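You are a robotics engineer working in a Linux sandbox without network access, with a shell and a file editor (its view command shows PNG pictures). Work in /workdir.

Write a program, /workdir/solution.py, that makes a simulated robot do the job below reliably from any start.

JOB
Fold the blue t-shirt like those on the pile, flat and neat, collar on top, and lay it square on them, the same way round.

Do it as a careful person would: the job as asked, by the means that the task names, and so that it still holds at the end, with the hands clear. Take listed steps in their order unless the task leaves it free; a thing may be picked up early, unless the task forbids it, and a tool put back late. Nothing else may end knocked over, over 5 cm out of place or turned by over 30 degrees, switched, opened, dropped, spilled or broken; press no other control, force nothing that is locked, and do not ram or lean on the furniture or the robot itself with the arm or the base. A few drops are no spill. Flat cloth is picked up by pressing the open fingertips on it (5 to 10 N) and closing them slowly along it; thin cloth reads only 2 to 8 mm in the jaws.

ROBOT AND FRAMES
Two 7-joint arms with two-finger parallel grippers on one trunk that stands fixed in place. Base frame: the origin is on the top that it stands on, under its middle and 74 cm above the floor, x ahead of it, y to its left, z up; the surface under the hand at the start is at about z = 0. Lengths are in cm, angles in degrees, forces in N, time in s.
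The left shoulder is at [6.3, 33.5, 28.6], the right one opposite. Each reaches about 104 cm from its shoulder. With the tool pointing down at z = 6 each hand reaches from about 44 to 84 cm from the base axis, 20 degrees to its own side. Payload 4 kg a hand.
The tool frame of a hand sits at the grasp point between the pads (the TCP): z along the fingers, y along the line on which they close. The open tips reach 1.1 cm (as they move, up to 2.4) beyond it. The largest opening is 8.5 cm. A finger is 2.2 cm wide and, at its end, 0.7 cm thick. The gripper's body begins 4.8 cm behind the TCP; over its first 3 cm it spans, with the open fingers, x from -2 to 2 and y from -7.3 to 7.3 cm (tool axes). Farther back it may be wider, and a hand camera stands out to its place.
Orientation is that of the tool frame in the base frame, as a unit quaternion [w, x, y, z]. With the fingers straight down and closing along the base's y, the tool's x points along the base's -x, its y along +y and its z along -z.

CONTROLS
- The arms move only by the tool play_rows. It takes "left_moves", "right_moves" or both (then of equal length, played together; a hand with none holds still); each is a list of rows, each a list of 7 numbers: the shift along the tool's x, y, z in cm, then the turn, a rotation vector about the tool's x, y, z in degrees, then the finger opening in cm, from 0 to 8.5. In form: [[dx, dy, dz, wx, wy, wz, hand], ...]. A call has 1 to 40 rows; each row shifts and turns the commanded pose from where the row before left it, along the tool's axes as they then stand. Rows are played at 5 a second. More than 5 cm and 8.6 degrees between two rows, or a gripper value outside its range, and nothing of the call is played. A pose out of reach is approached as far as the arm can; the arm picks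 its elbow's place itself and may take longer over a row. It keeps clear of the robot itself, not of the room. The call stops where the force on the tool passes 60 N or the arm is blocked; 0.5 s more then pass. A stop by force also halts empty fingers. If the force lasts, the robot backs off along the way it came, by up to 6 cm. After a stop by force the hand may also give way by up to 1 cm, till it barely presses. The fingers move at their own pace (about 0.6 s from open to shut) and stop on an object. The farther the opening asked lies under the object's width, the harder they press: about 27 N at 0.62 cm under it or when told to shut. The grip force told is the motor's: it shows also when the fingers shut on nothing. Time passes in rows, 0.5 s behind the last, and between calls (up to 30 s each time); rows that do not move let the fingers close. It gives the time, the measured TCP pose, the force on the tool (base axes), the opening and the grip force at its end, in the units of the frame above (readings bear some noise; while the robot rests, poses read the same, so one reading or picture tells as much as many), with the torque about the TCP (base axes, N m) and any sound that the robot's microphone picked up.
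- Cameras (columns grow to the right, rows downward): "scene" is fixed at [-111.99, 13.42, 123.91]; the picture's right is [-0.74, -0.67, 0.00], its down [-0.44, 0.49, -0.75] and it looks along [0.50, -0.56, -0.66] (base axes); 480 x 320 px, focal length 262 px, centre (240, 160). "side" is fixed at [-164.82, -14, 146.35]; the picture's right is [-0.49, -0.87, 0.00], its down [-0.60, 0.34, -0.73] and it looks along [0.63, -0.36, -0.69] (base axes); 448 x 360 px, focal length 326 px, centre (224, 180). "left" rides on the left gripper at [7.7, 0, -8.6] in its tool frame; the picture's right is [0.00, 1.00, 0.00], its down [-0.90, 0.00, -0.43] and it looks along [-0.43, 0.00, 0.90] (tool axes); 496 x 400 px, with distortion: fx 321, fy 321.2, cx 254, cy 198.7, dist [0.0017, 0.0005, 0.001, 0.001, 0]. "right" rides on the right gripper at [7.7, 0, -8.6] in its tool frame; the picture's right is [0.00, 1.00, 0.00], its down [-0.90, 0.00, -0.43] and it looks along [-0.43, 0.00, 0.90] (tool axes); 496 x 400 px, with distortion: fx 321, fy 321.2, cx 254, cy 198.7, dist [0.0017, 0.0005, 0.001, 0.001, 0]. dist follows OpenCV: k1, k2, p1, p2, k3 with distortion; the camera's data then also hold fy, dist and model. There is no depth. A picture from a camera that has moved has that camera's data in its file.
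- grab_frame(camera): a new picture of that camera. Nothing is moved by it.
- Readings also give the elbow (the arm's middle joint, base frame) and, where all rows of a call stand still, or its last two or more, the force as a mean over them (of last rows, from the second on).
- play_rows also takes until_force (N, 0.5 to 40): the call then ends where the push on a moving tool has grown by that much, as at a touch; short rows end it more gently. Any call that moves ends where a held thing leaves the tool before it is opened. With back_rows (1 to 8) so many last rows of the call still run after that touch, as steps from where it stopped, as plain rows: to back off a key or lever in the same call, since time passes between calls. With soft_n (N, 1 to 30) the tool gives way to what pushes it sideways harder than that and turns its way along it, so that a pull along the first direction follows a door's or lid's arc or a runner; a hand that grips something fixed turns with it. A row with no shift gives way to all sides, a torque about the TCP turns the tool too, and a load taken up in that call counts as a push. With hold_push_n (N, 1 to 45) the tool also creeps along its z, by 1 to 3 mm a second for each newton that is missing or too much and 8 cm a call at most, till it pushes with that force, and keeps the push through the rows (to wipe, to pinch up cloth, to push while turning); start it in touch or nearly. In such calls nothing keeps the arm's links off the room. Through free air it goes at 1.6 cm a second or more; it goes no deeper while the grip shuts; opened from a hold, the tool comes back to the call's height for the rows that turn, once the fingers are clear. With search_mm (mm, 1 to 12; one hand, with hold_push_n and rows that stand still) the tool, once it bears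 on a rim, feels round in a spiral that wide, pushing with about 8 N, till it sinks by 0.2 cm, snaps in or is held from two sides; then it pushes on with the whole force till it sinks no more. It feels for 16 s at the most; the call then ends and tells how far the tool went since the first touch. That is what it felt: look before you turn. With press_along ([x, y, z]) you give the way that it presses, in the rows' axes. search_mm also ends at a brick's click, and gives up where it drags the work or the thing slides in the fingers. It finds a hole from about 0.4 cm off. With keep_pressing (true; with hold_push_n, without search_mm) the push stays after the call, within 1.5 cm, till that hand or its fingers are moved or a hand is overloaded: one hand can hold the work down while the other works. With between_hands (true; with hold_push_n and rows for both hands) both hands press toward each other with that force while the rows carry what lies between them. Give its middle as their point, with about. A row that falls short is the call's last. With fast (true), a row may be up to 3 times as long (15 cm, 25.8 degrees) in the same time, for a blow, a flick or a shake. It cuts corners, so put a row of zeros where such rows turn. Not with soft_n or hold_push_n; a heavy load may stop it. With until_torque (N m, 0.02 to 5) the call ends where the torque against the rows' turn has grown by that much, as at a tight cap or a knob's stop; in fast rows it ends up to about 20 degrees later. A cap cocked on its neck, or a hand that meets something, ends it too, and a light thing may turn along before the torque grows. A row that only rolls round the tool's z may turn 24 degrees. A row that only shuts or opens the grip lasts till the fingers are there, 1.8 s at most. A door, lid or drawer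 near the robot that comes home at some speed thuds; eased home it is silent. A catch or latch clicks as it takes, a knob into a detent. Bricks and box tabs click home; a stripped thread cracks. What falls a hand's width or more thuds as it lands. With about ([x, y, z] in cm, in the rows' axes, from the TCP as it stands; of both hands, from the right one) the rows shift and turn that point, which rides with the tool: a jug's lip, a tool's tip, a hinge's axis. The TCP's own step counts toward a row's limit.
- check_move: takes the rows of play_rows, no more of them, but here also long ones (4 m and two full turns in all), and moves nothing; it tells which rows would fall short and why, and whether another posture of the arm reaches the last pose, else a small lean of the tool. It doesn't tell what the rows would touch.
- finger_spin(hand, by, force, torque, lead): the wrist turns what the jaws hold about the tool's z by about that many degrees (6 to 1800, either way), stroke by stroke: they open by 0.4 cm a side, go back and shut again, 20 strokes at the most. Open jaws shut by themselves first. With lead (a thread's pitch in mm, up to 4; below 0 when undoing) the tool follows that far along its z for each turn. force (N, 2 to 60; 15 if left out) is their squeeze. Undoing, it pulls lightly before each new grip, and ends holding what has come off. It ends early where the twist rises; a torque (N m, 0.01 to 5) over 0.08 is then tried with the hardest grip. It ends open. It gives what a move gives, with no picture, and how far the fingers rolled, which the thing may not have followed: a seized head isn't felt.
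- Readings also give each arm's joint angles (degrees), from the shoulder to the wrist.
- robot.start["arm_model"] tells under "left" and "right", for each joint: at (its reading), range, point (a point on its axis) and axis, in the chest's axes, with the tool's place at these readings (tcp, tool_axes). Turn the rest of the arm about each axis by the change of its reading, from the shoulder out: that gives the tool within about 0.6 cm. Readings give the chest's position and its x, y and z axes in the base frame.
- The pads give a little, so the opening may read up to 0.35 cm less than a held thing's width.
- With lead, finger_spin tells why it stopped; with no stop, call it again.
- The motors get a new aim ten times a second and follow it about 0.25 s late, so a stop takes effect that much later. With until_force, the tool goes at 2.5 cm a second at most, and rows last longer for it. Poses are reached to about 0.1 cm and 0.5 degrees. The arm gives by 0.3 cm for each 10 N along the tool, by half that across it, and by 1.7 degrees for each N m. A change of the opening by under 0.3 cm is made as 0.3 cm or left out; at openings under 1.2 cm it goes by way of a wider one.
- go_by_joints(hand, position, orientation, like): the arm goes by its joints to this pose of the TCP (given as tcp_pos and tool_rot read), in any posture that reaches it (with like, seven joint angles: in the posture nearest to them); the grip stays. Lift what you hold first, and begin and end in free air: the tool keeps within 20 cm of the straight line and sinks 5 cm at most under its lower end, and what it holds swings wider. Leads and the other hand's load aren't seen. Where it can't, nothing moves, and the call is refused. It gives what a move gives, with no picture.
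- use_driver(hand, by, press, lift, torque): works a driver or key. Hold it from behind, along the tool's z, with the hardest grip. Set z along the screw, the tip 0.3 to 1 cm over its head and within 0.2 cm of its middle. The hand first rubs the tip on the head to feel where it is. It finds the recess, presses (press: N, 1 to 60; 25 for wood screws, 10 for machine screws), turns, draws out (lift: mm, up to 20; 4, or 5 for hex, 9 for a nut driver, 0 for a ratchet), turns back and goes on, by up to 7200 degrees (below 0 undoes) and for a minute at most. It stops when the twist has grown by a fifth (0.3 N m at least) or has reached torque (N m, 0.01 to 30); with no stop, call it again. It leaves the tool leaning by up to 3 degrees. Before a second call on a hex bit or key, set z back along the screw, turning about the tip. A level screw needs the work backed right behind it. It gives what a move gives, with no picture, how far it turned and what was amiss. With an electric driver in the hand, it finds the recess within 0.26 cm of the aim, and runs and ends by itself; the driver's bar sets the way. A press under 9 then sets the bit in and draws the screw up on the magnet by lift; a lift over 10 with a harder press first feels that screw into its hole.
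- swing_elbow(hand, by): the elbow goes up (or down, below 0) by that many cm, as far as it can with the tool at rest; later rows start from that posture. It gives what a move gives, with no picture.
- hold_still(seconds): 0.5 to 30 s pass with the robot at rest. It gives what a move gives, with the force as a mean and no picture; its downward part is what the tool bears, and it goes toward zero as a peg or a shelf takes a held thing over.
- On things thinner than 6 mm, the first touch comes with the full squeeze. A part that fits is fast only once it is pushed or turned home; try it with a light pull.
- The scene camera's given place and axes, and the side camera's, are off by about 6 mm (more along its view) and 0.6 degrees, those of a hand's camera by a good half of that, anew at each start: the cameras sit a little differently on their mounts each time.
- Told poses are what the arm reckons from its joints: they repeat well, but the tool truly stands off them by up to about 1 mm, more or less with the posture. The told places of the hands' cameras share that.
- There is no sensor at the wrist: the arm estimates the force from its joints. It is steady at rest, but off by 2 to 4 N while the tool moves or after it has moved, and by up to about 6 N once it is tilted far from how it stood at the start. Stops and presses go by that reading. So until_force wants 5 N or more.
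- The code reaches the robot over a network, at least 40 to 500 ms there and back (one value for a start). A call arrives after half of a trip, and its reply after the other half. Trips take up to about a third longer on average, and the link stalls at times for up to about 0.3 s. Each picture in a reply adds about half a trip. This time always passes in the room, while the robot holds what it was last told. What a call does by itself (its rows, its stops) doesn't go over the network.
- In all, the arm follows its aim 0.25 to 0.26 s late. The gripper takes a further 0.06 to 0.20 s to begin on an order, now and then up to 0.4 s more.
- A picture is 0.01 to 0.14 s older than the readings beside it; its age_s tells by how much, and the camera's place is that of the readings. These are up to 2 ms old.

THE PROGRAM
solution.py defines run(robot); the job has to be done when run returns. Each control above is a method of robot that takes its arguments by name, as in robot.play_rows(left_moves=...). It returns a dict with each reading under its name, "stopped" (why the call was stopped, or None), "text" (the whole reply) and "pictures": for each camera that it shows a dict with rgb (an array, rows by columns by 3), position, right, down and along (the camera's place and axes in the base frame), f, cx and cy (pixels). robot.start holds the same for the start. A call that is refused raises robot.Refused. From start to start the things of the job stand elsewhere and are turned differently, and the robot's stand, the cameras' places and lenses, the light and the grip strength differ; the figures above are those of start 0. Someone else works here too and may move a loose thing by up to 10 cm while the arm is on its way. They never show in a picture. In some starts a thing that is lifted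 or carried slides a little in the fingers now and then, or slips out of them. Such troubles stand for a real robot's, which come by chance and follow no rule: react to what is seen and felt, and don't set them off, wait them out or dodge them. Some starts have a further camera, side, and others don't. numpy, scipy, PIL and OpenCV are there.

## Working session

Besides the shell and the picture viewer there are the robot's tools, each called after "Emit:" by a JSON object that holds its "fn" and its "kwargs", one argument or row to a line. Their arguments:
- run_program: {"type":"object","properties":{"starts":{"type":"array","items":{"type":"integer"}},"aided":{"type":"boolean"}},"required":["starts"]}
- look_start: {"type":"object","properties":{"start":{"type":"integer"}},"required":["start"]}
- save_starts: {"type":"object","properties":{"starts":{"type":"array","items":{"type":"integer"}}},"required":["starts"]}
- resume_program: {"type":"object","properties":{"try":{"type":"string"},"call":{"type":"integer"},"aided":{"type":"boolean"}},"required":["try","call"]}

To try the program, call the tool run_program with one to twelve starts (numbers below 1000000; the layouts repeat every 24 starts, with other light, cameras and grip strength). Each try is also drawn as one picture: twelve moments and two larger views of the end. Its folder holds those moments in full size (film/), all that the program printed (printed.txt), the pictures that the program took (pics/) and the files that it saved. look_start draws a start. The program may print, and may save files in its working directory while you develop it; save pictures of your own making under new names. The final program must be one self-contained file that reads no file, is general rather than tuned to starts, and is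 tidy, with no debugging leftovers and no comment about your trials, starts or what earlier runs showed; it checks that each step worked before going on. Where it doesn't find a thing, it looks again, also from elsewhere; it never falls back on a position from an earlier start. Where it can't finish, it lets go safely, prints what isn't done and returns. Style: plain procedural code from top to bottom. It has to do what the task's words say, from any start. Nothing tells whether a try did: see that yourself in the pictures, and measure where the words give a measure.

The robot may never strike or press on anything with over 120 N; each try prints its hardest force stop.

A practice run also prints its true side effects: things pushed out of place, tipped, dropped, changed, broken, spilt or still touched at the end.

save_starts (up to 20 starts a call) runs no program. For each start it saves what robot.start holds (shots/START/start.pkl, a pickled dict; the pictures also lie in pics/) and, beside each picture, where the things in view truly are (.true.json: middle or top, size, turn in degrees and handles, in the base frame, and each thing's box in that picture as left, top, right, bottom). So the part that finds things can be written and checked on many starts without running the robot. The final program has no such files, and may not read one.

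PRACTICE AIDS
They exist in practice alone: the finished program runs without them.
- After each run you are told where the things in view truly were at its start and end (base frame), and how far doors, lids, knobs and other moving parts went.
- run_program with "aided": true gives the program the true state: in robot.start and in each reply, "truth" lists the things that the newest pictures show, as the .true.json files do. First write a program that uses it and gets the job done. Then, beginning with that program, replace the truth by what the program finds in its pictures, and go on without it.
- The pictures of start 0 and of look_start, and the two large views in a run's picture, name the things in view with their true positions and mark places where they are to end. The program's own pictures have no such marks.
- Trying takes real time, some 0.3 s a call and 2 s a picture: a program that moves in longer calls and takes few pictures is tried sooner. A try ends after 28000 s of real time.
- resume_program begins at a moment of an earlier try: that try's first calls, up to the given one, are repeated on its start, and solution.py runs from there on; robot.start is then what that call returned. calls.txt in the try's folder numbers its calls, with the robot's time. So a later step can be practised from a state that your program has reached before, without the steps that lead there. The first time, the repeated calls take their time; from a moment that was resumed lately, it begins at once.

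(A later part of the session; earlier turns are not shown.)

```bash
cd /workdir && cat core.py dbg.py
```

```text
"""Fold the crumpled blue t-shirt and lay it on the pile of folded ones."""
from itertools import product

import cv2
import numpy as np
from scipy.spatial.distance import cdist
from scipy.spatial.transform import Rotation

HANDS = ("left", "right")
SHOULDER = {"left": np.array([6.0, 33.0, 28.6]), "right": np.array([6.0, -33.0, 28.6])}
UPPER_ARM, FOREARM, HAND_LENGTH = 42.1, 31.4, 31.0
CAMERA_IN_TOOL = np.array([7.7, 0.0, -8.6])
SIGHT_IN_TOOL = np.array([-0.31, 0.0, 0.95])    # the middle of what the fingers leave of the picture
TIP = 2.35          # shut fingertips beyond the TCP
UP = np.array([0.0, 0.0, 1.0])
COLUMN = np.outer([-24, -16, -8, 0], UP)        # an arm's foot, from its shoulder
GIRTH = np.array([7, 8, 9, 10, 11, 12, 11, 10, 9, 8, 7, 7, 7, 7, 7, 5, 4.5])    # room around an arm's points
WALL_ROOM = np.array([9] * 14 + [8, 0, 6])
MAST_ROOM = np.array([12.5] * 9 + [11, 9.5, 9, 9, 9, 9.5, 6.5, 7.5])
POST_ROOM = np.array([14, 14.5, 14.5, 11, 11.5])    # of the hand's points from the arms' feet
CHANGE = np.array([0.12, 0.12, 0.12, 0.06, 0.06, 0.04])     # weights of a change of pose
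SAFE_HEIGHT = 20.0
REACH = 103.8       # of the fingertips from the shoulder
LEVEL = np.zeros(2)
TABLE_DEPTH = 68.0
COLLAR_TO_SUN = 18.0
HALF_BODY = 23.3
PX = 5.0            # pixels per cm in top views

state = {}


class Trouble(Exception):
    """A step did not work."""


class FellShort(Trouble):
    """An arm did not get where it was sent."""


def unit(v):
    v = np.asarray(v, float)
    return v / max(np.linalg.norm(v), 1e-9)


def units(rows):
    return rows / np.maximum(np.linalg.norm(rows, axis=-1, keepdims=True), 1e-9)


def heading(v):
    return np.degrees(np.arctan2(v[1], v[0]))


def direction(degrees):
    return np.array([np.cos(np.radians(degrees)), np.sin(np.radians(degrees))])


def left_of(v):
    return np.array([-v[1], v[0]])


def wrap(degrees):
    return (degrees + 180.0) % 360.0 - 180.0


def from_wall(xy):
    return state["wall"][1] - np.asarray(xy)[..., :2] @ state["wall"][0]


def along_wall(xy):
    return np.asarray(xy)[..., :2] @ left_of(state["wall"][0])


def spot(along, out, *height):
    """The point so far to the left of the robot, along the wall, and so far out from the wall."""
    normal, distance = state["wall"]
    return np.r_[along * left_of(normal) + (distance - out) * normal, height]


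# A shirt's frame is its origin and the direction from its collar down; x runs across it, to the left.

def place(frame, x, y, *height):
    return np.r_[frame[0] - x * left_of(frame[1]) + y * frame[1], height]


def local(frame, xy):
    return (np.asarray(xy)[..., :2] - frame[0]) @ np.c_[-left_of(frame[1]), frame[1]]


# ---------------------------------------------------------------- seeing

def project(cam, points):
    d = np.asarray(points, float) - np.asarray(cam["position"])
    depth = d @ np.asarray(cam["along"])
    safe = np.maximum(depth, 1e-3)
    x, y = d @ np.asarray(cam["right"]) / safe, d @ np.asarray(cam["down"]) / safe
    if cam.get("dist") is not None:
        k1, k2, p1, p2, k3 = cam["dist"]
        r = np.minimum(x * x + y * y, 2.0)
        g = 1 + k1 * r + k2 * r * r + k3 * r ** 3
        x, y = (x * g + 2 * p1 * x * y + p2 * (r + 2 * x * x),
                y * g + p1 * (r + 2 * y * y) + 2 * p2 * x * y)
    uv = np.stack([cam["cx"] + cam["f"] * x, cam["cy"] + cam.get("fy", cam["f"]) * y], -1)
    uv[depth < 1] = -1000
    return uv


def to_plane(cam, u, v, z):
    rays = (np.outer((u - cam["cx"]) / cam["f"], cam["right"])
            + np.outer((v - cam["cy"]) / cam.get("fy", cam["f"]), cam["down"]) + cam["along"])
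    reach = (z - cam["position"][2]) / np.minimum(rays[:, 2:], -1e-3)
    return (np.asarray(cam["position"]) + rays * reach)[:, :2]


def table_colour(rgb):
    pixels = rgb.reshape(-1, 3).astype(float)
    plain = (np.ptp(pixels, axis=1) < 0.35 * pixels[:, 0]) & (pixels[:, 0] > pixels[:, 2]) & (pixels[:, 0] > 70)
    return np.median(pixels[plain], 0) if plain.sum() > 500 else np.array([155.0, 148.0, 130.0])


def colours(rgb):
    """Masks of the shirts' blue and of the yellow print, in a picture whose table is grey."""
    r, g, b = cv2.split(cv2.GaussianBlur(rgb.astype(np.float32), (0, 0), 0.8))
    blue = b - r > 0.2 * (b + r) + 3
    greener = cv2.GaussianBlur(blue * (g - r - 0.38 * (b - r)), (0, 0), 3) > 0.5
    return blue & ~greener, (r - b > 0.25 * (r + b)) & (g > 0.7 * r) & (r > 80)


def top_view(cams, middle, half, z):
    """The plane at height z as seen from above; rows run along the base's x, columns along its y."""
    steps = (np.arange(int(2 * half * PX)) + 0.5) / PX - half
    x, y = np.meshgrid(middle[0] + steps, middle[1] + steps, indexing="ij")
    points = np.stack([x, y, np.full_like(x, z)], -1)
    rgb, best = np.zeros(x.shape + (3,), np.uint8), np.zeros(x.shape)
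    for cam in cams:
        uv = project(cam, points).astype(np.float32)
        free = cv2.remap(cam["free"], uv[..., 0], uv[..., 1], cv2.INTER_NEAREST)
        steep = free * (cam["position"][2] - z) / np.linalg.norm(points - cam["position"], axis=-1)
        take = steep > best
        rgb[take] = cv2.remap(cam["rgb"], uv[..., 0], uv[..., 1], cv2.INTER_LINEAR)[take]
        best = np.maximum(best, steep)
    blue, yellow = colours(rgb)
    seen = best > 0
    return {"rgb": rgb, "seen": seen, "blue": blue & seen, "yellow": yellow & seen,
            "xy": points[..., :2], "origin": points[0, 0, :2]}


def at(view, layer, xy):
    index = np.rint((np.asarray(xy) - view["origin"]) * PX).astype(int)
    index = np.clip(index, 0, layer.shape[0] - 1)
    return layer[index[..., 0], index[..., 1]]


def disc(radius):
    size = 2 * int(round(radius * PX)) + 1
    return cv2.getStructuringElement(cv2.MORPH_ELLIPSE, (size, size))


def blobs(mask, least_area):
    """Filled connected pieces of a mask, the largest first."""
    contours, _ = cv2.findContours(mask.astype(np.uint8), cv2.RETR_EXTERNAL, cv2.CHAIN_APPROX_NONE)
    found = []
    for contour in sorted(contours, key=cv2.contourArea, reverse=True):
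        if cv2.contourArea(contour) >= least_area * PX * PX:
            found.append(cv2.drawContours(np.zeros(mask.shape, np.uint8), [contour], -1, 1, -1) > 0)
    return found


def outline(view, mask, spacing=0.25):
    """A blob's rim as evenly spaced points, counter-clockwise, and which of them are truly its rim."""
    contours, _ = cv2.findContours(mask.astype(np.uint8), cv2.RETR_EXTERNAL, cv2.CHAIN_APPROX_NONE)
    rim = max(contours, key=cv2.contourArea)[:, 0, ::-1] / PX + view["origin"]
    rim = (np.roll(rim, 1, 0) + rim + np.roll(rim, -1, 0)) / 3
    if np.sum(rim[:, 0] * np.roll(rim[:, 1], -1) - rim[:, 1] * np.roll(rim[:, 0], -1)) < 0:
        rim = rim[::-1]
    closed = np.vstack([rim, rim[:1]])
    length = np.r_[0, np.cumsum(np.linalg.norm(np.diff(closed, axis=0), axis=1))]
    marks = np.arange(0, length[-1], spacing)
    rim = np.c_[np.interp(marks, length, closed[:, 0]), np.interp(marks, length, closed[:, 1])]
    inner = cv2.erode(view["seen"].astype(np.uint8), disc(0.6), borderValue=0)
    return rim, at(view, inner, rim) > 0


def fit_line(points):
    middle = points.mean(0)
    _, spread, axes = np.linalg.svd(points - middle, full_matrices=False)
    along = axes[0] * np.sign(axes[0] @ (points[-1] - points[0]) + 1e-9)
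    return middle, along, spread[1] / np.sqrt(len(points))


def square_corners(rim, real, arm=7.0, slack=16.0, rough=0.16):
    """Convex corners of about a right angle with two straight edges."""
    n, k = len(rim), int(arm / 0.25)
    back, ahead = np.roll(rim, k, 0) - rim, np.roll(rim, -k, 0) - rim
    angle = np.degrees(np.arctan2(ahead[:, 0] * back[:, 1] - ahead[:, 1] * back[:, 0],
                                  (ahead * back).sum(1))) % 360
    found = []
    for i in np.nonzero(angle < 125)[0]:
        near = np.arange(i - k, i + k + 1) % n
        if angle[i] > angle[near[k // 2:-(k // 2)]].min() or not real[near].all():
            continue
        p, a, rough_a = fit_line(rim[near[k - 3::-1]])
        q, b, rough_b = fit_line(rim[near[k + 3:]])
        spread = np.degrees(np.arccos(np.clip(a @ b, -1, 1)))
        if abs(spread - 90) < slack and max(rough_a, rough_b) < rough:
            tip = p + a * np.linalg.solve(np.c_[a, -b], q - p)[0]
            found.append({"tip": tip, "back": a, "ahead": b, "index": i,
                          "flaw": abs(spread - 90) / slack + (rough_a + rough_b) / rough})
    return found


def find_wall(cams):
    """The wall's foot: a thin dark line with plain, light surfaces on both sides."""
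    points, weights = [], []
    for cam in cams:
        rgb = cv2.GaussianBlur(cam["rgb"].astype(np.float32), (0, 0), 1.2)
        grey = rgb.mean(2)
        closed = cv2.morphologyEx(grey, cv2.MORPH_CLOSE, np.ones((15, 15), np.uint8))
        plain = ((rgb.max(2) - rgb.min(2) < 0.26 * rgb.max(2)) & (closed > 0.6 * np.median(grey))
                 & (rgb[..., 2] < 1.28 * rgb[..., 0]))
        plain = cv2.erode(plain.astype(np.uint8) & cam["free"], np.ones((21, 21), np.uint8))
        depth = 1 - grey / np.maximum(closed, 1)
        v, u = np.nonzero((depth > 0.06) & (plain > 0))
        points.append(to_plane(cam, u, v, 0.0))
        weights.append(np.minimum(depth[v, u], 0.25))
    points, weights = np.vstack(points), np.concatenate(weights)
    best = (0.0, 0.0, 0.0)
    for angle in np.arange(-90, 90, 0.5):
        votes, edges = np.histogram(points @ direction(angle), np.arange(20, 110, 0.25), weights=weights)
        votes = np.convolve(votes, np.ones(3), "same")
        if votes.max() > best[0]:
            best = (votes.max(), angle, edges[votes.argmax()] + 0.125)
    return (direction(best[1]), best[2]) if best[0] > 25 else None


def find_prints(view):
    """Frames of the prints in view, with the cloth around each: a sun, with lettering below it."""
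    found = []
    for cloth in blobs(view["blue"], 300):
        inner = cv2.erode(cloth.astype(np.uint8), disc(1.0)) > 0
        discs = cv2.morphologyEx((view["yellow"] & inner).astype(np.uint8), cv2.MORPH_OPEN, disc(0.8))
        for sun in blobs(discs, 6):
            centre = view["xy"][sun].mean(0)
            away = np.linalg.norm(view["xy"] - centre, axis=-1)
            ring = inner & view["seen"] & (away > 5.4) & (away < 12.5)
            red = view["rgb"][..., 0]
            letters = view["xy"][ring & ~view["yellow"] & (red > 1.5 * np.median(red[ring]))]
            if len(letters) > 6 * PX * PX:
                middle, along, _ = fit_line(letters)
                down = left_of(along) * np.sign(left_of(along) @ (middle - centre))
                found.append(((centre, down), cloth))
    return found


def edge_line(along, across):
    """Offset and slope of a straight edge, from points of which a few may stray."""
    if len(along) < 24:
        return None
    half = len(along) // 2
    order = np.argsort(along)
    a, b = order[:half], order[-half:]
    slope = np.median((across[b] - across[a]) / np.maximum(along[b] - along[a], 1e-3))
    return np.median(across - slope * along), slope


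def collar_height(x, y):
    """Where the collar's two tips lie along a shirt, from rim points in its print's frame."""
    tips = [y[(side * x > 3) & (side * x < 11) & (y < -10) & (y > -25)] for side in (-1, 1)]
    return None if min(map(len, tips)) < 12 else np.mean([tip.min() for tip in tips])


def folded_shape(view, frame, cloth):
    """Frame at the collar, width and length of a folded shirt that is seen whole."""
    rim, real = outline(view, cloth)
    for _ in range(2):
        x, y = local(frame, rim[real]).T
        near = (np.abs(x) < 10) & (y > 9) & (y < 25)
        end = edge_line(x[near], y[near])
        if end is None:
            return None
        frame = (frame[0], direction(heading(frame[1]) + np.degrees(np.arctan(end[1]))))
    x, y = local(frame, rim[real]).T
    sides = [x[(side * x > 8) & (side * x < 19) & (y > -10) & (y < end[0] - 3)] for side in (-1, 1)]
    collar = collar_height(x, y)
    if collar is None or min(map(len, sides)) < 40:
        return None
    right, left = map(np.median, sides)
    return {"frame": (place(frame, (left + right) / 2, collar), frame[1]), "sun": frame[0],
            "width": left - right, "length": end[0] - collar}


import time, builtins, traceback, sys
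LOGF = [None]
def print(*a, **k):
    if os.environ.get('FAKE'): return builtins.print(*a)
    if LOGF[0] is None: LOGF[0] = open('log.txt', 'w')
    builtins.print(*a, file=LOGF[0], flush=True)
def guarded(f):
    def g(robot):
        try: f(robot)
        except Exception as e:
            print(traceback.format_exc()); builtins.print('EXC', repr(e)[:150])
    return g
T0 = time.time()
TB = {}
def table(ang, D, pile):
    n = direction(ang); t = left_of(n)
    TB.update(n=n, t=t, D=D, u0=np.array(pile[:2]) @ t, ang=ang); state['wall'] = (n, D)
def T(u, w, z=None):
    p = TB['t'] * (u + TB['u0']) + TB['n'] * (TB['D'] - w)
    return p if z is None else np.r_[p, z]
def UW(p):
    p = np.array(p, float)
    if not TB: return p[:3].round(1).tolist()
    return np.r_[p[:2] @ TB['t'] - TB['u0'], TB['D'] - p[:2] @ TB['n'], p[2:3]].round(1).tolist()
def log(tag):
    r = state['reply']
    print(f"[{time.time()-T0:.0f}s t={r.get('t')}] {tag}", r['stopped'] or '', *[f"{h[0]}:{UW(r[h+'_tcp_pos'])} {state['pose'][h][3:].round().astype(int).tolist()} Fz{r[h+'_ft_force'][2]} o{r[h+'_opening']}" for h in HANDS], *[f'{k}: {v}' for k, v in r.items() if 'reach' in k or 'sound' in k or 'short' in k or 'clear' in k], flush=True)
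    print('      J', *[f"{np.round(r[h+'_joint angles']).astype(int).tolist()} dE{np.linalg.norm(arm_joints(h,state['pose'][h][None])[0][0]-r[h+'_elbow']):.0f} c{strain(h,state['pose'][h][None],state['pose'][other(h)])[0]:.0f}" for h in HANDS], *[f"{h[0]}err{np.abs(q-r[h+'_joint angles']).max():.0f} w{w:.0f}" for h,(q,w) in state.pop('pred',{}).items()])
def log_truth(r):
    for t in r.get('truth', []):
        if t['name'] == 'blue t-shirt':
            s = f"   own {[UW(c) for c in t['own_corners']]} neck {UW(t['neck'])} open {t['lies_open']} top {t['top_z']}"
            if s != state.get('tr'): print(s); state['tr'] = s
def begin(robot):
    state.update(robot=robot, pose={}, opening={}, grip={}, white={})
    note(robot.start)
    state['grip'] = {h: (0.0 if state['opening'][h] < 1.5 else min(8.5, state['opening'][h])) for h in HANDS}
def snap(*cams):
    for c in cams:
        try: picture(c)
        except state['robot'].Refused: pass
def hold(s):
    note(state['robot'].hold_still(seconds=s)); log('hold')

def log_plan(ways, choices):
    for h in choices:
        c = [strain(h, p[None], q)[0] for p, q in zip(ways[h], ways[other(h)])]
        if max(c) > 8 or VERBOSE: print('   plan', h, np.round(c).astype(int).tolist(), 'worst', UW(ways[h][int(np.argmax(c))]), ways[h][int(np.argmax(c))][3:].round())
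VERBOSE = False

import pickle, os
NK = [0]
def keep(cam):
    NK[0] += 1
    pickle.dump((cam, dict(state['pose']), state.get('wall')), open(f'cam{NK[0]:02d}.pkl', 'wb'))
    print('   cam', NK[0])
def truth_table(robot):
    tr = robot.start.get('truth')
    if not tr: return
    pile = max((t for t in tr if t['name'].startswith('folded')), key=lambda t: t['centre'][2], default=None)
    if pile: print('   true pile', UW(pile['centre']), pile['yaw'] + 90 - TB['ang'])
def anchor(xy):
    w = state['wall']; table(heading(w[0]), w[1], xy); state['wall'] = w
    print('   R', UW(SHOULDER['right']), 'pole', UW([0, 0]), 'L', UW(SHOULDER['left']))
def film(*cams):
    for c in cams or ('scene',):
        try: log_truth(state['robot'].grab_frame(camera=c))
        except state['robot'].Refused: pass
def show(tag, *xs):
    def f(x):
        if isinstance(x, dict): return {k: f(v) for k, v in x.items() if k not in ('cloth', 'view')}
        if isinstance(x, tuple) and len(x) == 2 and np.shape(x[0]) == np.shape(x[1]) == (2,): return ('F', UW(x[0]), round(float(wrap(heading(-x[1]) - heading(state['wall'][0]))), 1))
        if isinstance(x, (list, tuple)): return [f(v) for v in x]
        if isinstance(x, np.ndarray): return UW(x) if x.ndim == 1 else x.round(1).tolist()
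        return round(float(x), 2) if isinstance(x, (float, np.floating)) else x
    print('   *', tag, *[f(x) for x in xs], flush=True)

def predict(steps, first):
    state['pred'] = {}
    if not state.get('wall'): return
    for h, poses in steps.items():
        q = np.array([state['reply'][h + '_joint angles']], float); w = 99
        for p in poses[first:first + 40]:
            q = follow(h, q, p); w = min(w, from_wall(linkage(h, q)[0][0, 3]))
        state['pred'][h] = q[0], w
```

```bash
cd /workdir && cat motion.py
```

```text
# ---------------------------------------------------------------- moving
# A pose is [x, y, z, lean x, lean y, yaw]: the fingers lean from straight down toward
# (lean x, lean y), in degrees, and the yaw is not wrapped, as the wrist has end stops.

def rotation(pose):
    pose = np.asarray(pose, float)
    lean = Rotation.from_rotvec(pose[..., [4, 3, 2]] * [1, -1, 0], degrees=True)
    spin = Rotation.from_rotvec(pose[..., [5, 5, 5]] * [0, 0, 1], degrees=True)
    return lean * spin * Rotation.from_euler("y", 180, degrees=True)


def other(hand):
    return HANDS[hand == "left"]


def note(reply):
    """Take over the readings of a reply."""
    for hand in HANDS:
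        tcp = np.array(reply[hand + "_tcp_pos"], float)
        turn = Rotation.from_quat(np.roll(reply[hand + "_tool_rot"], -1))
        axis = turn.apply([0, 0, 1])
        lean = unit(axis[:2]) * np.degrees(np.arccos(np.clip(-axis[2], -1, 1)))
        yaw = heading((Rotation.from_rotvec([-lean[1], lean[0], 0], degrees=True) * turn).apply([-1, 0, 0]))
        if hand in state["pose"]:
            expected = state["pose"][hand][5]
        else:
            last_joint = reply[hand + "_joint angles"][6] * (1 if hand == "right" else -1)
            expected = heading(tcp - HAND_LENGTH * axis - SHOULDER[hand]) + 180 + last_joint
        state["pose"][hand] = np.r_[tcp, lean, expected + wrap(yaw - expected)]
        state["opening"][hand] = reply[hand + "_opening"]
    state["reply"] = reply
    return reply


def arm_joints(hand, poses):
    """Elbow and wrist of an arm that keeps its elbow up, the tool's axes, and the wrist's distance."""
    axes = rotation(poses).as_matrix()
    wrist = poses[:, :3] - HAND_LENGTH * axes[:, :, 2]
    span = np.linalg.norm(wrist - SHOULDER[hand], axis=1, keepdims=True)
    out = (wrist - SHOULDER[hand]) / span
    up = units(UP - out * out[:, 2:])
    held = np.clip(span, 11, UPPER_ARM + FOREARM - 0.1)
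    ahead = (UPPER_ARM ** 2 - FOREARM ** 2 + held ** 2) / (2 * held)
    elbow = SHOULDER[hand] + out * ahead + up * np.sqrt(np.maximum(UPPER_ARM ** 2 - ahead ** 2, 0))
    return elbow, wrist, axes, span[:, 0]


def arm_points(hand, poses):
    """Points along the arm, from the shoulder to the gripper's body, then the TCP and the camera."""
    elbow, wrist, axes, _ = arm_joints(hand, poses)
    shoulder, palm = np.broadcast_to(SHOULDER[hand], elbow.shape), poses[:, :3] - 7 * axes[:, :, 2]
    links = ((shoulder, elbow, 6), (elbow, wrist, 5), (wrist, palm, 4))
    points = [a + (b - a) * (i + 1) / n for a, b, n in links for i in range(n)]
    return np.stack(points + [poses[:, :3], poses[:, :3] + axes @ CAMERA_IN_TOOL], 1)


def wrist_angles(hand, poses):
    """The arm's bearing, how far the wrist bends, and how far it and its last joint are twisted."""
    elbow, wrist, axes, _ = arm_joints(hand, poses)
    out = wrist - SHOULDER[hand]
    forearm, side = units(wrist - elbow), units(np.cross(UP, out))
    local = np.stack([np.cross(side, forearm), side, forearm], 1) @ axes
    bend = np.degrees(np.arccos(np.clip(local[:, 2, 2], -1, 1)))
    swing = np.degrees(np.arctan2(local[:, 1, 2], local[:, 0, 2]))
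    swing = np.where(np.abs(swing) > 110, wrap(swing + 180), swing) * np.minimum(bend / 30, 1)
    twist = np.degrees(np.arctan2(local[:, 0, 1] - local[:, 1, 0], -local[:, 0, 0] - local[:, 1, 1]))
    bearing = np.degrees(np.arctan2(out[:, 1], out[:, 0]))
    rough = 180 + bearing - poses[:, 5]
    twist = rough + wrap(twist - rough)
    kink = np.where(local[:, 0, 2] > 0, bend, np.degrees(np.arcsin(np.abs(local[:, 1, 2]))) / 2)
    return bearing, bend, twist, twist - swing, kink


def over(x):
    return np.maximum(x, 0) ** 2


def strain(hand, poses, beside=None, room=0.0):
    """How near each pose takes the arm to its limits, the wall, the table, the mast and the other arm."""
    elbow, wrist, _, span = arm_joints(hand, poses)
    bearing, bend, twist, last_joint, kink = wrist_angles(hand, poses)
    points = arm_points(hand, poses)
    cost = 0.3 * over(span - 68) + 6 * over(span - 72) + 4 * over(28.5 - span) + 0.2 * over(32 - span) + 0.3 * over(bend - 106)
    cost += over(19 - np.linalg.norm((wrist - SHOULDER[hand])[:, :2], axis=1))
    cost += 0.2 * over(np.maximum(np.abs(twist), np.abs(last_joint)) - 150) + 0.02 * over(np.abs(bearing) - 120)
    cost += 3 * over(WALL_ROOM - from_wall(points)).max(1)
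    swing_room = from_wall((SHOULDER[hand] + wrist) / 2) - np.sqrt(np.maximum(37 ** 2 - (span / 2) ** 2, 0))
    cost += 0.15 * over(16 - from_wall(elbow)) + np.where(swing_room < 10, 0.05 * over(32 - kink), 0.015 * over(24 - kink))
    cost += 3 * over(np.minimum(poses[:, 2] + 3, 9) - points[:, -1, 2]) + over(12 - wrist[:, 2])
    cost += 3 * over(MAST_ROOM - np.linalg.norm(points[..., :2], axis=-1)).max(1)
    feet = np.vstack([SHOULDER[arm] + COLUMN for arm in HANDS])
    cost += 2 * over(POST_ROOM - cdist(points[:, -5:].reshape(-1, 3), feet).min(1).reshape(-1, 5)).max(1)
    rival, girth = SHOULDER[other(hand)] + COLUMN, np.full(len(COLUMN), GIRTH[0])
    if beside is not None:
        rival, girth = np.vstack([rival, arm_points(other(hand), beside[None])[0]]), np.r_[girth, GIRTH + room]
    gaps = (cdist(points.reshape(-1, 3), rival) - girth).min(1).reshape(len(poses), -1) - GIRTH
    return cost + over(-gaps.min(1))


def grid(*ranges):
    return [a.ravel() for a in np.meshgrid(*[np.asarray(r, float) for r in ranges])]


def level_pose(hand, tip, yaws, beside=None, twist=0.0):
    """The least strained pose with both fingertips level at a point, with the wrist twisted about so far."""
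    yaw, size = grid(yaws, np.arange(-55, 56, 2.5))
    poses = np.c_[np.zeros((len(yaw), 3)), (size * direction(yaw)).T, yaw]
    poses[:, :3] = tip - tip_of(poses)
    cost = strain(hand, poses, beside) + 0.003 * size ** 2 + 0.0004 * (wrist_angles(hand, poses)[2] - twist) ** 2
    return poses[cost.argmin()]


def ridge_poses(hand, xy, line, slack=0):
    """Poses, with their costs, whose fingertips rest level on both sides of a line."""
    yaw, size, off = grid(heading(line) + np.arange(-360, 541, 180), np.arange(-54, 55, 9), np.unique(np.linspace(-slack, slack, 5)))
    yaw += off
    poses = np.c_[np.zeros((len(yaw), 3)), (size * direction(yaw)).T, yaw]
    poses[:, :3] = np.r_[xy[:2], 0] - tip_of(poses)
    costs = strain(hand, poses) + 0.003 * (size ** 2 + off ** 2) + 0.0002 * wrist_angles(hand, poses)[2] ** 2
    best = costs.argsort()[:30 if slack else 14]
    return poses[best], costs[best]


def clashes(lefts, rights):
    """The strain from each other's nearness, for each left pose with each right one."""
    return np.array([strain("left", lefts, pose) - strain("left", lefts) for pose in rights]).T


def best_pair(left, right, extra=0.0):
    """The cheapest pair from the poses, with their costs, of both hands, and its cost."""
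    costs = left[1][:, None] + right[1] + clashes(left[0], right[0]) + extra
    i, j = np.unravel_index(costs.argmin(), costs.shape)
    return {"left": left[0][i], "right": right[0][j]}, costs[i, j]


def ridge_pair(left, right, line=None, slack=0):
    line = left - right if line is None else line
    return best_pair(ridge_poses("left", left, line, slack), ridge_poses("right", right, line, slack))


def view_pose(hand, xy, height, yaws=None, beside=None):
    """The least strained pose whose camera looks steeply down on a point of the table."""
    yaw, size, slant = grid(np.arange(-120, 420, 15) if yaws is None else yaws,
                            np.arange(-50, 31, 5), np.arange(-15, 16, 7.5))
    poses = np.c_[np.zeros((len(yaw), 3)), (size * direction(yaw) + slant * direction(yaw + 90)).T, yaw]
    sight = rotation(poses).apply(SIGHT_IN_TOOL)
    poses[:, :3] = np.r_[xy, 0] - height * sight - rotation(poses).apply(CAMERA_IN_TOOL)
    cost = strain(hand, poses, beside) + 40 * (1 + sight[:, 2]) + 0.0001 * (yaw - state["pose"][hand][5]) ** 2
    return poses[cost.argmin()]


def moved(pose, shift):
    return pose + np.r_[shift, 0, 0, 0]


def tip_of(pose):
    return pose[..., :3] + TIP * rotation(pose).apply([0, 0, 1])


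def smoothest(hand, choices, beside):
    """One pose from each set of (poses, costs), so that strain and change of pose are least."""
    before, total, links = state["pose"][hand][None], np.zeros(1), []
    for (poses, cost), rival in zip(choices, beside):
        step = cdist(poses * CHANGE, before * CHANGE, "sqeuclidean") + total
        links.append(step.argmin(1))
        total, before = step.min(1) + cost + strain(hand, poses, rival), poses
    index, way = total.argmin(), []
    for (poses, _), link in zip(choices[::-1], links[::-1]):
        way.insert(0, poses[index])
        index = link[index]
    return way


def plan(choices):
    """Ways for one hand or both, clear of each other."""
    count = len(next(iter(choices.values())))
    ways = {hand: [None if hand in choices else state["pose"][hand]] * count for hand in HANDS}
    for hand in ("left", "right", "left") if len(choices) == 2 else choices:
        ways[hand] = smoothest(hand, choices[hand], ways[other(hand)])
    log_plan(ways, choices)  # dbg
    if max(strain(hand, ways[hand][-1][None], ways[other(hand)][-1])[0] for hand in choices) > 120:
        raise FellShort("a place is out of the arms' reach")
    return {hand: ways[hand] for hand in choices}


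def linkage(hand, angles):
    """For rows of joint angles: the joints' places, the tool's place and axes, and the Jacobian."""
    model = state["robot"].start["arm_model"][hand]
    turn, shift = np.eye(3)[None], np.array(state["robot"].start["chest position"])
    points, axes = np.zeros((2, len(angles), 7, 3))
    for i, change in enumerate(np.radians(angles - model["at"]).T):
        points[:, i], axes[:, i] = turn @ model["point"][i] + shift, turn @ model["axis"][i]
        turn = turn @ Rotation.from_rotvec(np.outer(change, model["axis"][i])).as_matrix()
        shift = points[:, i] - turn @ model["point"][i]
    tcp = turn @ model["tcp"] + shift
    jacobian = np.concatenate([np.cross(axes, tcp[:, None] - points) / 100, axes], 2).transpose(0, 2, 1)
    return points, tcp, turn @ np.transpose(model["tool_axes"]), jacobian


def follow(hand, angles, pose):
    """Rows of joint angles after a step to a pose, made like the robot does: with the least joint motion."""
    for share in (0.4, 0.6, 1.0):
        _, tcp, turn, jacobian = linkage(hand, angles)
        miss = np.c_[(pose[:3] - tcp) / 100, (rotation(pose) * Rotation.from_matrix(turn).inv()).as_rotvec()]
        back = jacobian.transpose(0, 2, 1)
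        angles = angles + share * np.degrees(back @ np.linalg.solve(jacobian @ back + 4e-4 * np.eye(6), miss[..., None]))[..., 0]
    return angles


def postures(hand):
    """The arm's joint angles, and others for the same pose with the elbow swung either way."""
    found = [np.array([state["reply"][hand + "_joint angles"]], float)]
    angles = np.repeat(found[0], 2, 0)
    swing = np.outer([1, -1], np.linalg.svd(linkage(hand, found[0])[3][0])[2][-1])
    for _ in range(9):
        free = np.linalg.svd(linkage(hand, angles)[3])[2][:, -1]
        swing = free * np.sign((free * swing).sum(1, keepdims=True))
        angles = follow(hand, angles + 16 * swing, state["pose"][hand])
        found.append(angles)
    found = np.vstack(found)
    if state["grip"][hand] > 2:
        found = np.vstack([found, wrap(found * [1, 1, 1, 1, 1, -1, 1] + [0, 0, 0, 0, 180, 0, 180])])
        flipped = wrap(found * [1, -1, 1, 1, 1, 1, 1] + [180, 0, 180, 0, 0, 0, 0])
        found = np.vstack([found, flipped[np.abs(flipped[:, 2]) < 80]])
    return found


def forecast(hand, angles, poses):
    """From each posture and at each pose: how near the arm drifts to the wall, the mast and its end stops."""
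    low, high = np.transpose(state["robot"].start["arm_model"][hand]["range"])
    risks, rooms = [], []
    for pose, highest in zip(poses, arm_joints(hand, np.array(poses))[0]):
        angles = follow(hand, angles, pose)
        shoulder, elbow, wrist = linkage(hand, angles)[0][:, 1::2].transpose(1, 0, 2)
        links = np.vstack([np.linspace(shoulder, elbow, 7), np.linspace(elbow, wrist, 5)[1:-1]])
        stops = over(np.maximum(low - angles, angles - high) + 4)[:, [0, 1, 2, 4, 6]].sum(1)
        astray = np.linalg.norm(elbow - highest, axis=1)
        risks.append(over(12 - from_wall(elbow)) + 0.15 * over(11 - np.linalg.norm(links[..., :2], axis=-1).min(0))
                     + 0.05 * stops + 0.05 * over(astray - 15) + 0.001 * astray ** 2)
        rooms.append(from_wall(elbow))
    return np.array(risks).T, np.array(rooms).T


def safe_steps(hand, poses):
    """How many of the poses the arm can pass safely, after taking a better posture if there is need."""
    choices, reply = postures(hand), state["reply"]
    risks = forecast(hand, choices, [state["pose"][hand], *poses])[0]
    lasts = np.argmax(np.c_[risks - risks.min(0) > 2.5, np.ones(len(risks))], axis=1)
    best = (risks.mean(1) + 0.003 * np.abs(choices - choices[0]).max(1) - lasts).argmin()
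    if lasts[0] < (lasts[best] if lasts[best] > len(poses) else min(lasts[best] - 2, 12)):
        try:
            if tip_of(state["pose"][hand])[2] > 6:
                note(state["robot"].go_by_joints(hand=hand, position=reply[hand + "_tcp_pos"],
                                                 orientation=reply[hand + "_tool_rot"], like=choices[best].tolist()))
                lasts[0] = lasts[best]
                log("posture")  # dbg
                print("   wanted", hand, choices[best].round())  # dbg
        except state["robot"].Refused:
            log("refused")  # dbg
        if lasts[0] < lasts[best]:
            raise_elbow(hand)
    poses = poses if lasts[0] > len(poses) else poses[:max(lasts[0] - 3, 3)]
    if steps_off_wall(hand, poses) < len(poses):
        raise_elbow(hand)
    clear = steps_off_wall(hand, poses)
    if clear == 0:
        raise FellShort("an elbow would meet the wall")
    return clear if clear == len(poses) else max(clear - 2, 1)


def steps_off_wall(hand, poses):
    rooms = forecast(hand, np.array([state["reply"][hand + "_joint angles"]], float), poses)[1][0]
    return int(np.argmax(np.r_[rooms < 9, True]))


def raise_elbow(hand):
    if np.linalg.norm(arm_joints(hand, state["pose"][hand][None])[0][0] - state["reply"][hand + "_elbow"]) > 3.5:
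        note(state["robot"].swing_elbow(hand=hand, by=15))
        log("swing " + hand)  # dbg


def arcs(goals):
    """Sets of poses, with their costs, along arcs about the shoulders."""
    count = 2 + int(max(np.linalg.norm((goal - state["pose"][hand]) * [1, 1, 1, 0.3, 0.3, 0.2])
                        for hand, goal in goals.items()) / 9)
    choices = {}
    for hand, goal in goals.items():
        start, shoulder = state["pose"][hand], SHOULDER[hand][:2]
        radii = [np.linalg.norm(pose[:2] - shoulder) for pose in (start, goal)]
        bearings = [heading(pose[:2] - shoulder) for pose in (start, goal)]
        farther, higher, lean_x, lean_y = grid([-15, -7, 0, 7, 15], [0, 8, 18], *[[-45, -28, -13, 0, 13, 28, 45]] * 2)
        choices[hand] = []
        for share in np.arange(1, count) / count:
            out = direction(np.interp(share, [0, 1], bearings))
            pose = np.r_[shoulder + np.interp(share, [0, 1], radii) * out, (start + share * (goal - start))[2:]]
            pose[2] = max(pose[2], min(SAFE_HEIGHT, start[2] + 9 * count * share, goal[2] + 9 * count * (1 - share)))
            detour = np.c_[np.outer(farther, out), higher, lean_x, lean_y, 0 * higher]
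            choices[hand].append((pose + detour, 0.2 * ((detour * CHANGE) ** 2).sum(1)))
        choices[hand].append((goal[None], 0.0))
    return choices


def go(goals, gap=None):
    """Take free hands to poses; where they hinder each other, one after the other."""
    for group in (goals, *[[hand] for hand in goals], goals):
        try:
            travel(plan(arcs({hand: goals[hand] for hand in group})), None if gap is None else dict.fromkeys(group, gap), 10.0)
        except FellShort:
            log("short")  # dbg
        if all(np.linalg.norm((goal - state["pose"][hand])[:3]) < 3 for hand, goal in goals.items()):
            return
    raise Trouble("a place is out of the arms' reach")


def steps_through(ways, pace):
    """Cut the hands' ways, given by equally many poses, into poses one row apart."""
    at_now = {hand: state["pose"][hand] for hand in ways}
    steps = {hand: [] for hand in ways}
    for leg in zip(*ways.values()):
        goal = dict(zip(ways, leg))
        changes = [goal[hand] - at_now[hand] for hand in ways]
        count = int(np.ceil(max(max(np.linalg.norm(c[:3]) / pace, np.linalg.norm(c[3:5]) / 9.0,
                                    abs(c[5]) / 15.0, 0.01) for c in changes)))
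        for hand, change in zip(ways, changes):
            steps[hand] += [at_now[hand] + change * (i + 1) / count for i in range(count)]
        at_now = goal
    return steps


def play(steps, grips=None, **options):
    """Play poses one row apart; grips holds an opening, or one for each row, for a hand."""
    count = len(next(iter(steps.values())))
    grips = {hand: np.broadcast_to((grips or {}).get(hand, state["grip"][hand]), count) for hand in steps}
    for first in range(0, count, 40):
        moves = {}
        for hand, poses in steps.items():
            rows, before = [], state["pose"][hand]
            for pose, grip in zip(poses[first:first + 40], grips[hand][first:first + 40]):
                back = rotation(before).inv()
                rows.append([*back.apply(pose[:3] - before[:3]).tolist(),
                             *(back * rotation(pose)).as_rotvec(degrees=True).tolist(), float(grip)])
                before = pose
            moves[hand + "_moves"] = rows
            state["grip"][hand] = rows[-1][6]
            state["pose"][hand] = before
        predict(steps, first)  # dbg
        aims = dict(state["pose"])
        reply = note(state["robot"].play_rows(**moves, **(options or {"fast": True})))
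        log("play")  # dbg
        if "until_force" in options:
            return
        if reply["stopped"]:
            raise Trouble("a move was stopped: %s" % reply["stopped"])
        if max(np.linalg.norm((aims[hand] - state["pose"][hand])[:3]) for hand in steps) > 3:
            raise FellShort("a place is out of the arms' reach")


def travel(ways, grips=None, pace=5.0):
    """Move along the ways, halting where an arm needs another posture."""
    steps = steps_through(ways, pace)
    while all(steps.values()):
        count = min(safe_steps(hand, poses) if state.get("wall") else len(poses) for hand, poses in steps.items())
        play({hand: poses[:count] for hand, poses in steps.items()}, grips)
        steps = {hand: poses[count:] for hand, poses in steps.items()}


def wait(seconds):
    note(state["robot"].hold_still(seconds=seconds))
    log("wait")  # dbg


def prepared(hand, reply):
    """A hand's picture with the table turned grey, and a mask of what the robot itself leaves free."""
    cam = dict(reply["pictures"][hand])
    white = state["white"].setdefault(hand, table_colour(cam["rgb"]))
    cam["rgb"] = np.clip(cam["rgb"] * (140 / white), 0, 255).astype(np.uint8)
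    cam["position"] = np.asarray(cam["position"], float)
    free = np.zeros(cam["rgb"].shape[:2], np.uint8)
    free[2:-2, 2:-2] = 1
    pose, half = state["pose"][hand], state["opening"][hand] / 2
    end = TIP + 0.1 - 0.07 * half ** 2
    for side in (-1, 1):
        finger = [(x, side * y, z) for x in (-1.3, 1.3)
                  for y, z in ((half - 0.3, end), (half + 1.2, end), (half - 0.3, -4.5), (half + 4.2, -4.5))]
        corners = project(cam, pose[:3] + rotation(pose).apply(finger))
        cv2.fillConvexPoly(free, cv2.convexHull(corners.astype(np.int32)), 0)
    links = [(np.zeros(3), 100 * UP, 3.0)]
    for arm in HANDS:
        elbow, at_now = np.array(state["reply"][arm + "_elbow"]), state["pose"][arm]
        links += [(SHOULDER[arm] * [1, 1, 0], SHOULDER[arm], 5.5), (SHOULDER[arm], elbow, 6.0)]
        if arm != hand:
            wrist, palm, camera = at_now[:3] + rotation(at_now).apply(
                [[0, 0, -HAND_LENGTH], [0, 0, -7], CAMERA_IN_TOOL])
            links += [(elbow, wrist, 6.0), (wrist, palm, 6.0), (palm, camera, 4.0), (palm, at_now[:3], 4.0)]
    for start, stop, radius in links:
        points = np.linspace(start, stop, 25)
        for (u, v), depth in zip(project(cam, points), (points - cam["position"]) @ cam["along"]):
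            if depth > 8:
                cv2.circle(free, (int(u), int(v)), int(cam["f"] * radius / depth), 0, -1)
    cam["free"] = free
    return cam


def picture(hand):
    cam = prepared(hand, state["robot"].grab_frame(camera=hand))
    keep(cam)  # dbg
    return cam


def touch_height(pose):
    """Height of the TCP over a surface on which the fingertips rest."""
    lean = np.radians(np.linalg.norm(pose[3:5]))
    return TIP * np.cos(lean) + 1.0 * np.sin(lean)


def pinch(poses, gap=4.0, surface=0.0):
    """Come down on the cloth with open fingers and gather it."""
    low = {hand: np.r_[pose[:2], surface + touch_height(pose), pose[3:]] for hand, pose in poses.items()}
    for hand, way in steps_through({hand: [pose, moved(pose, [0, 0, 7])] for hand, pose in low.items()}, 5.0).items():
        safe_steps(hand, way)
        raise_elbow(hand)
    steps = steps_through({hand: [moved(pose, [0, 0, 2.5])] for hand, pose in low.items()}, 5.0)
    coming = len(next(iter(steps.values())))
    rubs = [0, 0, 0, 0, 0, 0, 0.15, -0.1, 0.1]      # a row that stood still would wait for the fingers
    shut = np.array([0, 0, 0, 0, 0.2, 0.4, 0.6, 0.8, 1])
    heights = [1.0, 0.3, -0.1, -0.12, -0.1, -0.06, -0.02, 0.02, 0.09] - 0.07 * np.maximum((gap * (1 - shut) / 2) ** 2 - 4, 0)
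    for hand, pose in low.items():
        steps[hand] += [moved(pose, np.r_[direction(pose[5]) * rub, height]) for rub, height in zip(rubs, heights)]
    play(steps, {hand: gap * (1 - np.r_[np.zeros(coming), shut]) for hand in poses})
    wait(0.5)


def pose_of(position, turn, near_yaw):
    """Poses from rotations, with the yaw nearest to the given one."""
    axis = turn.apply([0, 0, 1])
    size = np.degrees(np.arccos(np.clip(-axis[..., 2:], -1, 1)))
    lean = axis[..., :2] / np.maximum(np.linalg.norm(axis[..., :2], axis=-1, keepdims=True), 1e-9) * size
    upright = Rotation.from_rotvec(lean[..., [1, 0, 0]] * [-1, 1, 0], degrees=True) * turn
    side = upright.apply([-1, 0, 0])
    yaw = near_yaw + wrap(np.degrees(np.arctan2(side[..., 1], side[..., 0])) - near_yaw)
    return np.concatenate([position, lean, yaw[..., None]], -1)


def supple(tip, grasp, turn, toward):
    return hinged(tip, grasp, turn, toward, 2.4)


def hinged(tip, grasp, turn, toward, give=1.0):
    """Poses, with their costs, of a hand that holds a fold; the fold is a hinge for it."""
    hinge, skew, twist = grid(np.arange(-84, 85, 6), give * np.arange(-30, 31, 10), give * np.arange(-24, 25, 12))
    turns = (Rotation.from_rotvec(np.outer(turn + twist, UP), degrees=True)
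             * Rotation.from_rotvec(np.outer(hinge, np.r_[direction(grasp[5]), 0]), degrees=True)
             * rotation(grasp) * Rotation.from_rotvec(np.outer(skew, [0, 1, 0]), degrees=True))
    wanted = toward @ direction(grasp[5] + turn + 90)
    return (pose_of(tip - TIP * turns.apply([0, 0, 1]), turns, grasp[5] + turn),
            0.0015 * (hinge - wanted) ** 2 + 0.02 * (skew ** 2 + twist ** 2) / give ** 2)


def loose(tip, grasp, turn, toward):
    """Poses, with their costs, of a hand that holds a corner, which bends any way."""
    lean_x, lean_y, twist = grid(*[np.arange(-75, 76, 15)] * 3)
    poses = np.c_[np.zeros((len(twist), 3)), lean_x, lean_y, grasp[5] + turn + twist]
    poses[:, :3] = tip - tip_of(poses)
    cost = 0.0005 * ((lean_x - toward[0]) ** 2 + (lean_y - toward[1]) ** 2 + twist ** 2)
    allowed = np.hypot(lean_x, lean_y) < 85
    return poses[allowed], cost[allowed]


def carry(grasps, stations, pace=4.0, holding=hinged):
    """Take cloth held at two places through stations of (left tip, right tip, wanted lean)."""
    before = np.r_[tip_of(state["pose"]["left"]), tip_of(state["pose"]["right"]), 0, 0]
    first = heading(grasps["left"][:2] - grasps["right"][:2])
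    turn = np.mean([state["pose"][hand][5] - grasps[hand][5] for hand in HANDS])
    choices = {hand: [] for hand in HANDS}
    for station in map(np.concatenate, stations):
        count = int(np.linalg.norm((station - before)[:6].reshape(2, 3), axis=1).max() / (2 * pace)) + 1
        for left, right, toward in (np.split(s, [3, 6]) for s in np.linspace(before, station, count + 1)[1:]):
            turn += wrap(heading(left - right) - first - turn)
            choices["left"].append(holding(left, grasps["left"], turn, toward))
            choices["right"].append(holding(right, grasps["right"], turn, toward))
        before = station
    travel(plan(choices), None, pace)


def tips():
    return [tip_of(state["pose"][hand]) for hand in HANDS]


def let_go(hands=HANDS, gap=3.0, rise=10.0, sweep=LEVEL):
    """Open, sweep over what was held to lay it flat, or else draw back from under it, and go up."""
    steps = {}
    for hand in hands:
        pose = state["pose"][hand]
        away = sweep if np.any(sweep) else -3 * rotation(pose).apply([0, 0, 1])[:2]
        steps[hand] = [moved(pose, [0, 0, z]) for z in (0.15, 0.3, 0.45)]
        steps[hand] += [moved(pose, np.r_[away * share, 0.3]) for share in (0.3, 0.65, 1)]
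        steps[hand] += [moved(pose, np.r_[away, rise * share]) for share in (0.2, 0.55, 1)]
    play(steps, {hand: gap for hand in hands})
```

```bash
cd /workdir && cat zm.py res.py sm.sh dd.sh; python3 zm.py 035 4 1.0 0,2,3,6,11,12,13,14,15,16,18,19 2>&1 | tail -3
```

```text
# zm.py RUN cols scale which(starts) : enhanced zoom of the 'end:i' picture. env I=index, BOX=x0,x1,y0,y1 (pile frame)
import sys,glob,re,os;from util import *
ims=[];names=[];k=float(sys.argv[3]);x0,x1,y0,y1=map(float,os.environ.get('BOX','-19,19,-4,41').split(','))
for tag in sys.argv[4].split(','):
    r=f'runs/{sys.argv[1]}_start{tag}';s=int(tag);log=open(r+'/log.txt').read()
    m=list(re.finditer(r"\* end \('F', \[([-\d.]+), ([-\d.]+)\], ([-\d.]+)\)",log))
    if not m: continue
    m=m[int(os.environ.get('I',-1))];u,w,a=map(float,m.groups());a=np.radians(a)
    cam=pickle.load(open(sorted(glob.glob(r+'/cam*.pkl'))[int(re.findall(r'cam (\d+)',log[:m.start()])[-1])-1],'rb'))[0]
    X,Y=np.meshgrid(np.arange(x1,x0,-1/k),np.arange(y0,y1,1/k));uv=proj(cam,tframe(s)(u+X*np.cos(a)-Y*np.sin(a),w+X*np.sin(a)+Y*np.cos(a),5.2))[0].astype(np.float32)
    im=cv2.remap(np.ascontiguousarray(cam['rgb'][...,::-1]),uv[...,0],uv[...,1],cv2.INTER_CUBIC).astype(np.float32)
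    b=np.median(im[im[...,0]>im[...,2]+20][:,0]);im=np.clip(255*(np.clip(im,0,999)/b*0.72)**1.5,0,255).astype(np.uint8)
    cv2.rectangle(im,(int((x1-14.3)*k),int((-1.1-y0)*k)),(int((x1+14.3)*k),int((36.1-y0)*k)),(0,200,0));ims.append(im);names.append(tag)
cv2.imwrite('v/a.png',mont(ims,int(sys.argv[2]),None,names))
# res.py RUN cols which... : rectified hand pictures of all starts of a run; which = cam index (negative from the end) or tag:i
import sys,glob,os,re;from util import *
runs=sorted(glob.glob(f'runs/{sys.argv[1]}_start*'),key=lambda r:int(r.split('start')[1]));cols=int(sys.argv[2]);ims=[];names=[]
only=os.environ.get('S');k=float(os.environ.get('K',4))
for r in runs:
    s=int(r.split('start')[1])
    if only and str(s) not in only.split(','): continue
    log=open(r+'/log.txt').read();fs=sorted(glob.glob(r+'/cam*.pkl'));L=LAY[s%24];fr=tframe(s);o=fr(0,0,0)[:2];t=fr(1,0,0)[:2]-o;n=fr(0,1,0)[:2]-o
    for w in sys.argv[3:]:
        tag=''
        if w.lstrip('-').isdigit(): f=fs[int(w)-(int(w)>0)]
        else:
            tag,i=w.split(':');m=[x for x in re.finditer(r'\* '+tag+'.*',log)]
            try: m=m[int(i)];f=fs[int(re.findall(r'cam (\d+)',log[:m.start()])[-1])-1]
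            except IndexError: f=fs[-1];tag=''
        cam=pickle.load(open(f,'rb'))[0]
        if tag=='end':
            u,wc,a=map(float,re.search(r"\[([-\d.]+), ([-\d.]+)\], ([-\d.]+)\)",m.group()).groups());wc+=17.5
            im=tortho(cam,s,5.2,u-21,u+21,wc-23,wc+23,k*1.6,False);a=np.radians(a)
            P=[(x*14.3*np.cos(a)-y*18.6*np.sin(a)-17.5*np.sin(a)*-1*0,x*14.3*np.sin(a)+y*18.6*np.cos(a)) for x,y in((1,1),(1,-1),(-1,-1),(-1,1))]
            cv2.polylines(im,[np.array([[(21-p[0]+17.5*np.sin(a))*k*1.6,(p[1]+23)*k*1.6] for p in P]).round().astype(np.int32)],True,(0,255,0))
        else:
            u0=12+12*(L['a']<20);im=tortho(cam,s,0.6,u0,u0+70,0,float(os.environ.get("W",52)),k)
        ims.append(im);names.append(f'{s} {os.path.basename(f)[3:5]}')
H=max(i.shape[0] for i in ims);W=max(i.shape[1] for i in ims)
cv2.imwrite('v/a.png',mont([np.pad(i,((0,H-i.shape[0]),(0,W-i.shape[1]),(0,0))) for i in ims],cols,None,names))
#!/bin/bash
for d in $(ls -d runs/$1_start* | sort -t t -k3n -V); do s=${d##*start}; echo -n "$s: "; grep -E "\* (open|shirt)" $d/log.txt | tr -d "(),'F[]*" | tr -s ' \n' ' '; grep -E "own" $d/log.txt | grep -o "top .*" | tail -2 | tr '\n' ' '; grep " wait " $d/log.txt | grep -v '\*' | tail -2 | grep -o " o[-0-9.]*" | tr -d '\n'; grep -E "^(<run|[A-Z][a-zA-Z]*Error)" $d/log.txt | cut -c1-120 | tr '\n' ' '; echo; done
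#!/bin/bash
n=$#; h=$(( (n+1)/2 ))
(python3 dry.py ${@:1:$h} > /tmp/a.txt 2>&1 & python3 dry.py ${@:$((h+1))} > /tmp/b.txt 2>&1; wait); cat /tmp/a.txt /tmp/b.txt | grep -v '^$' | cut -c1-200 | head -${N:-45}
```

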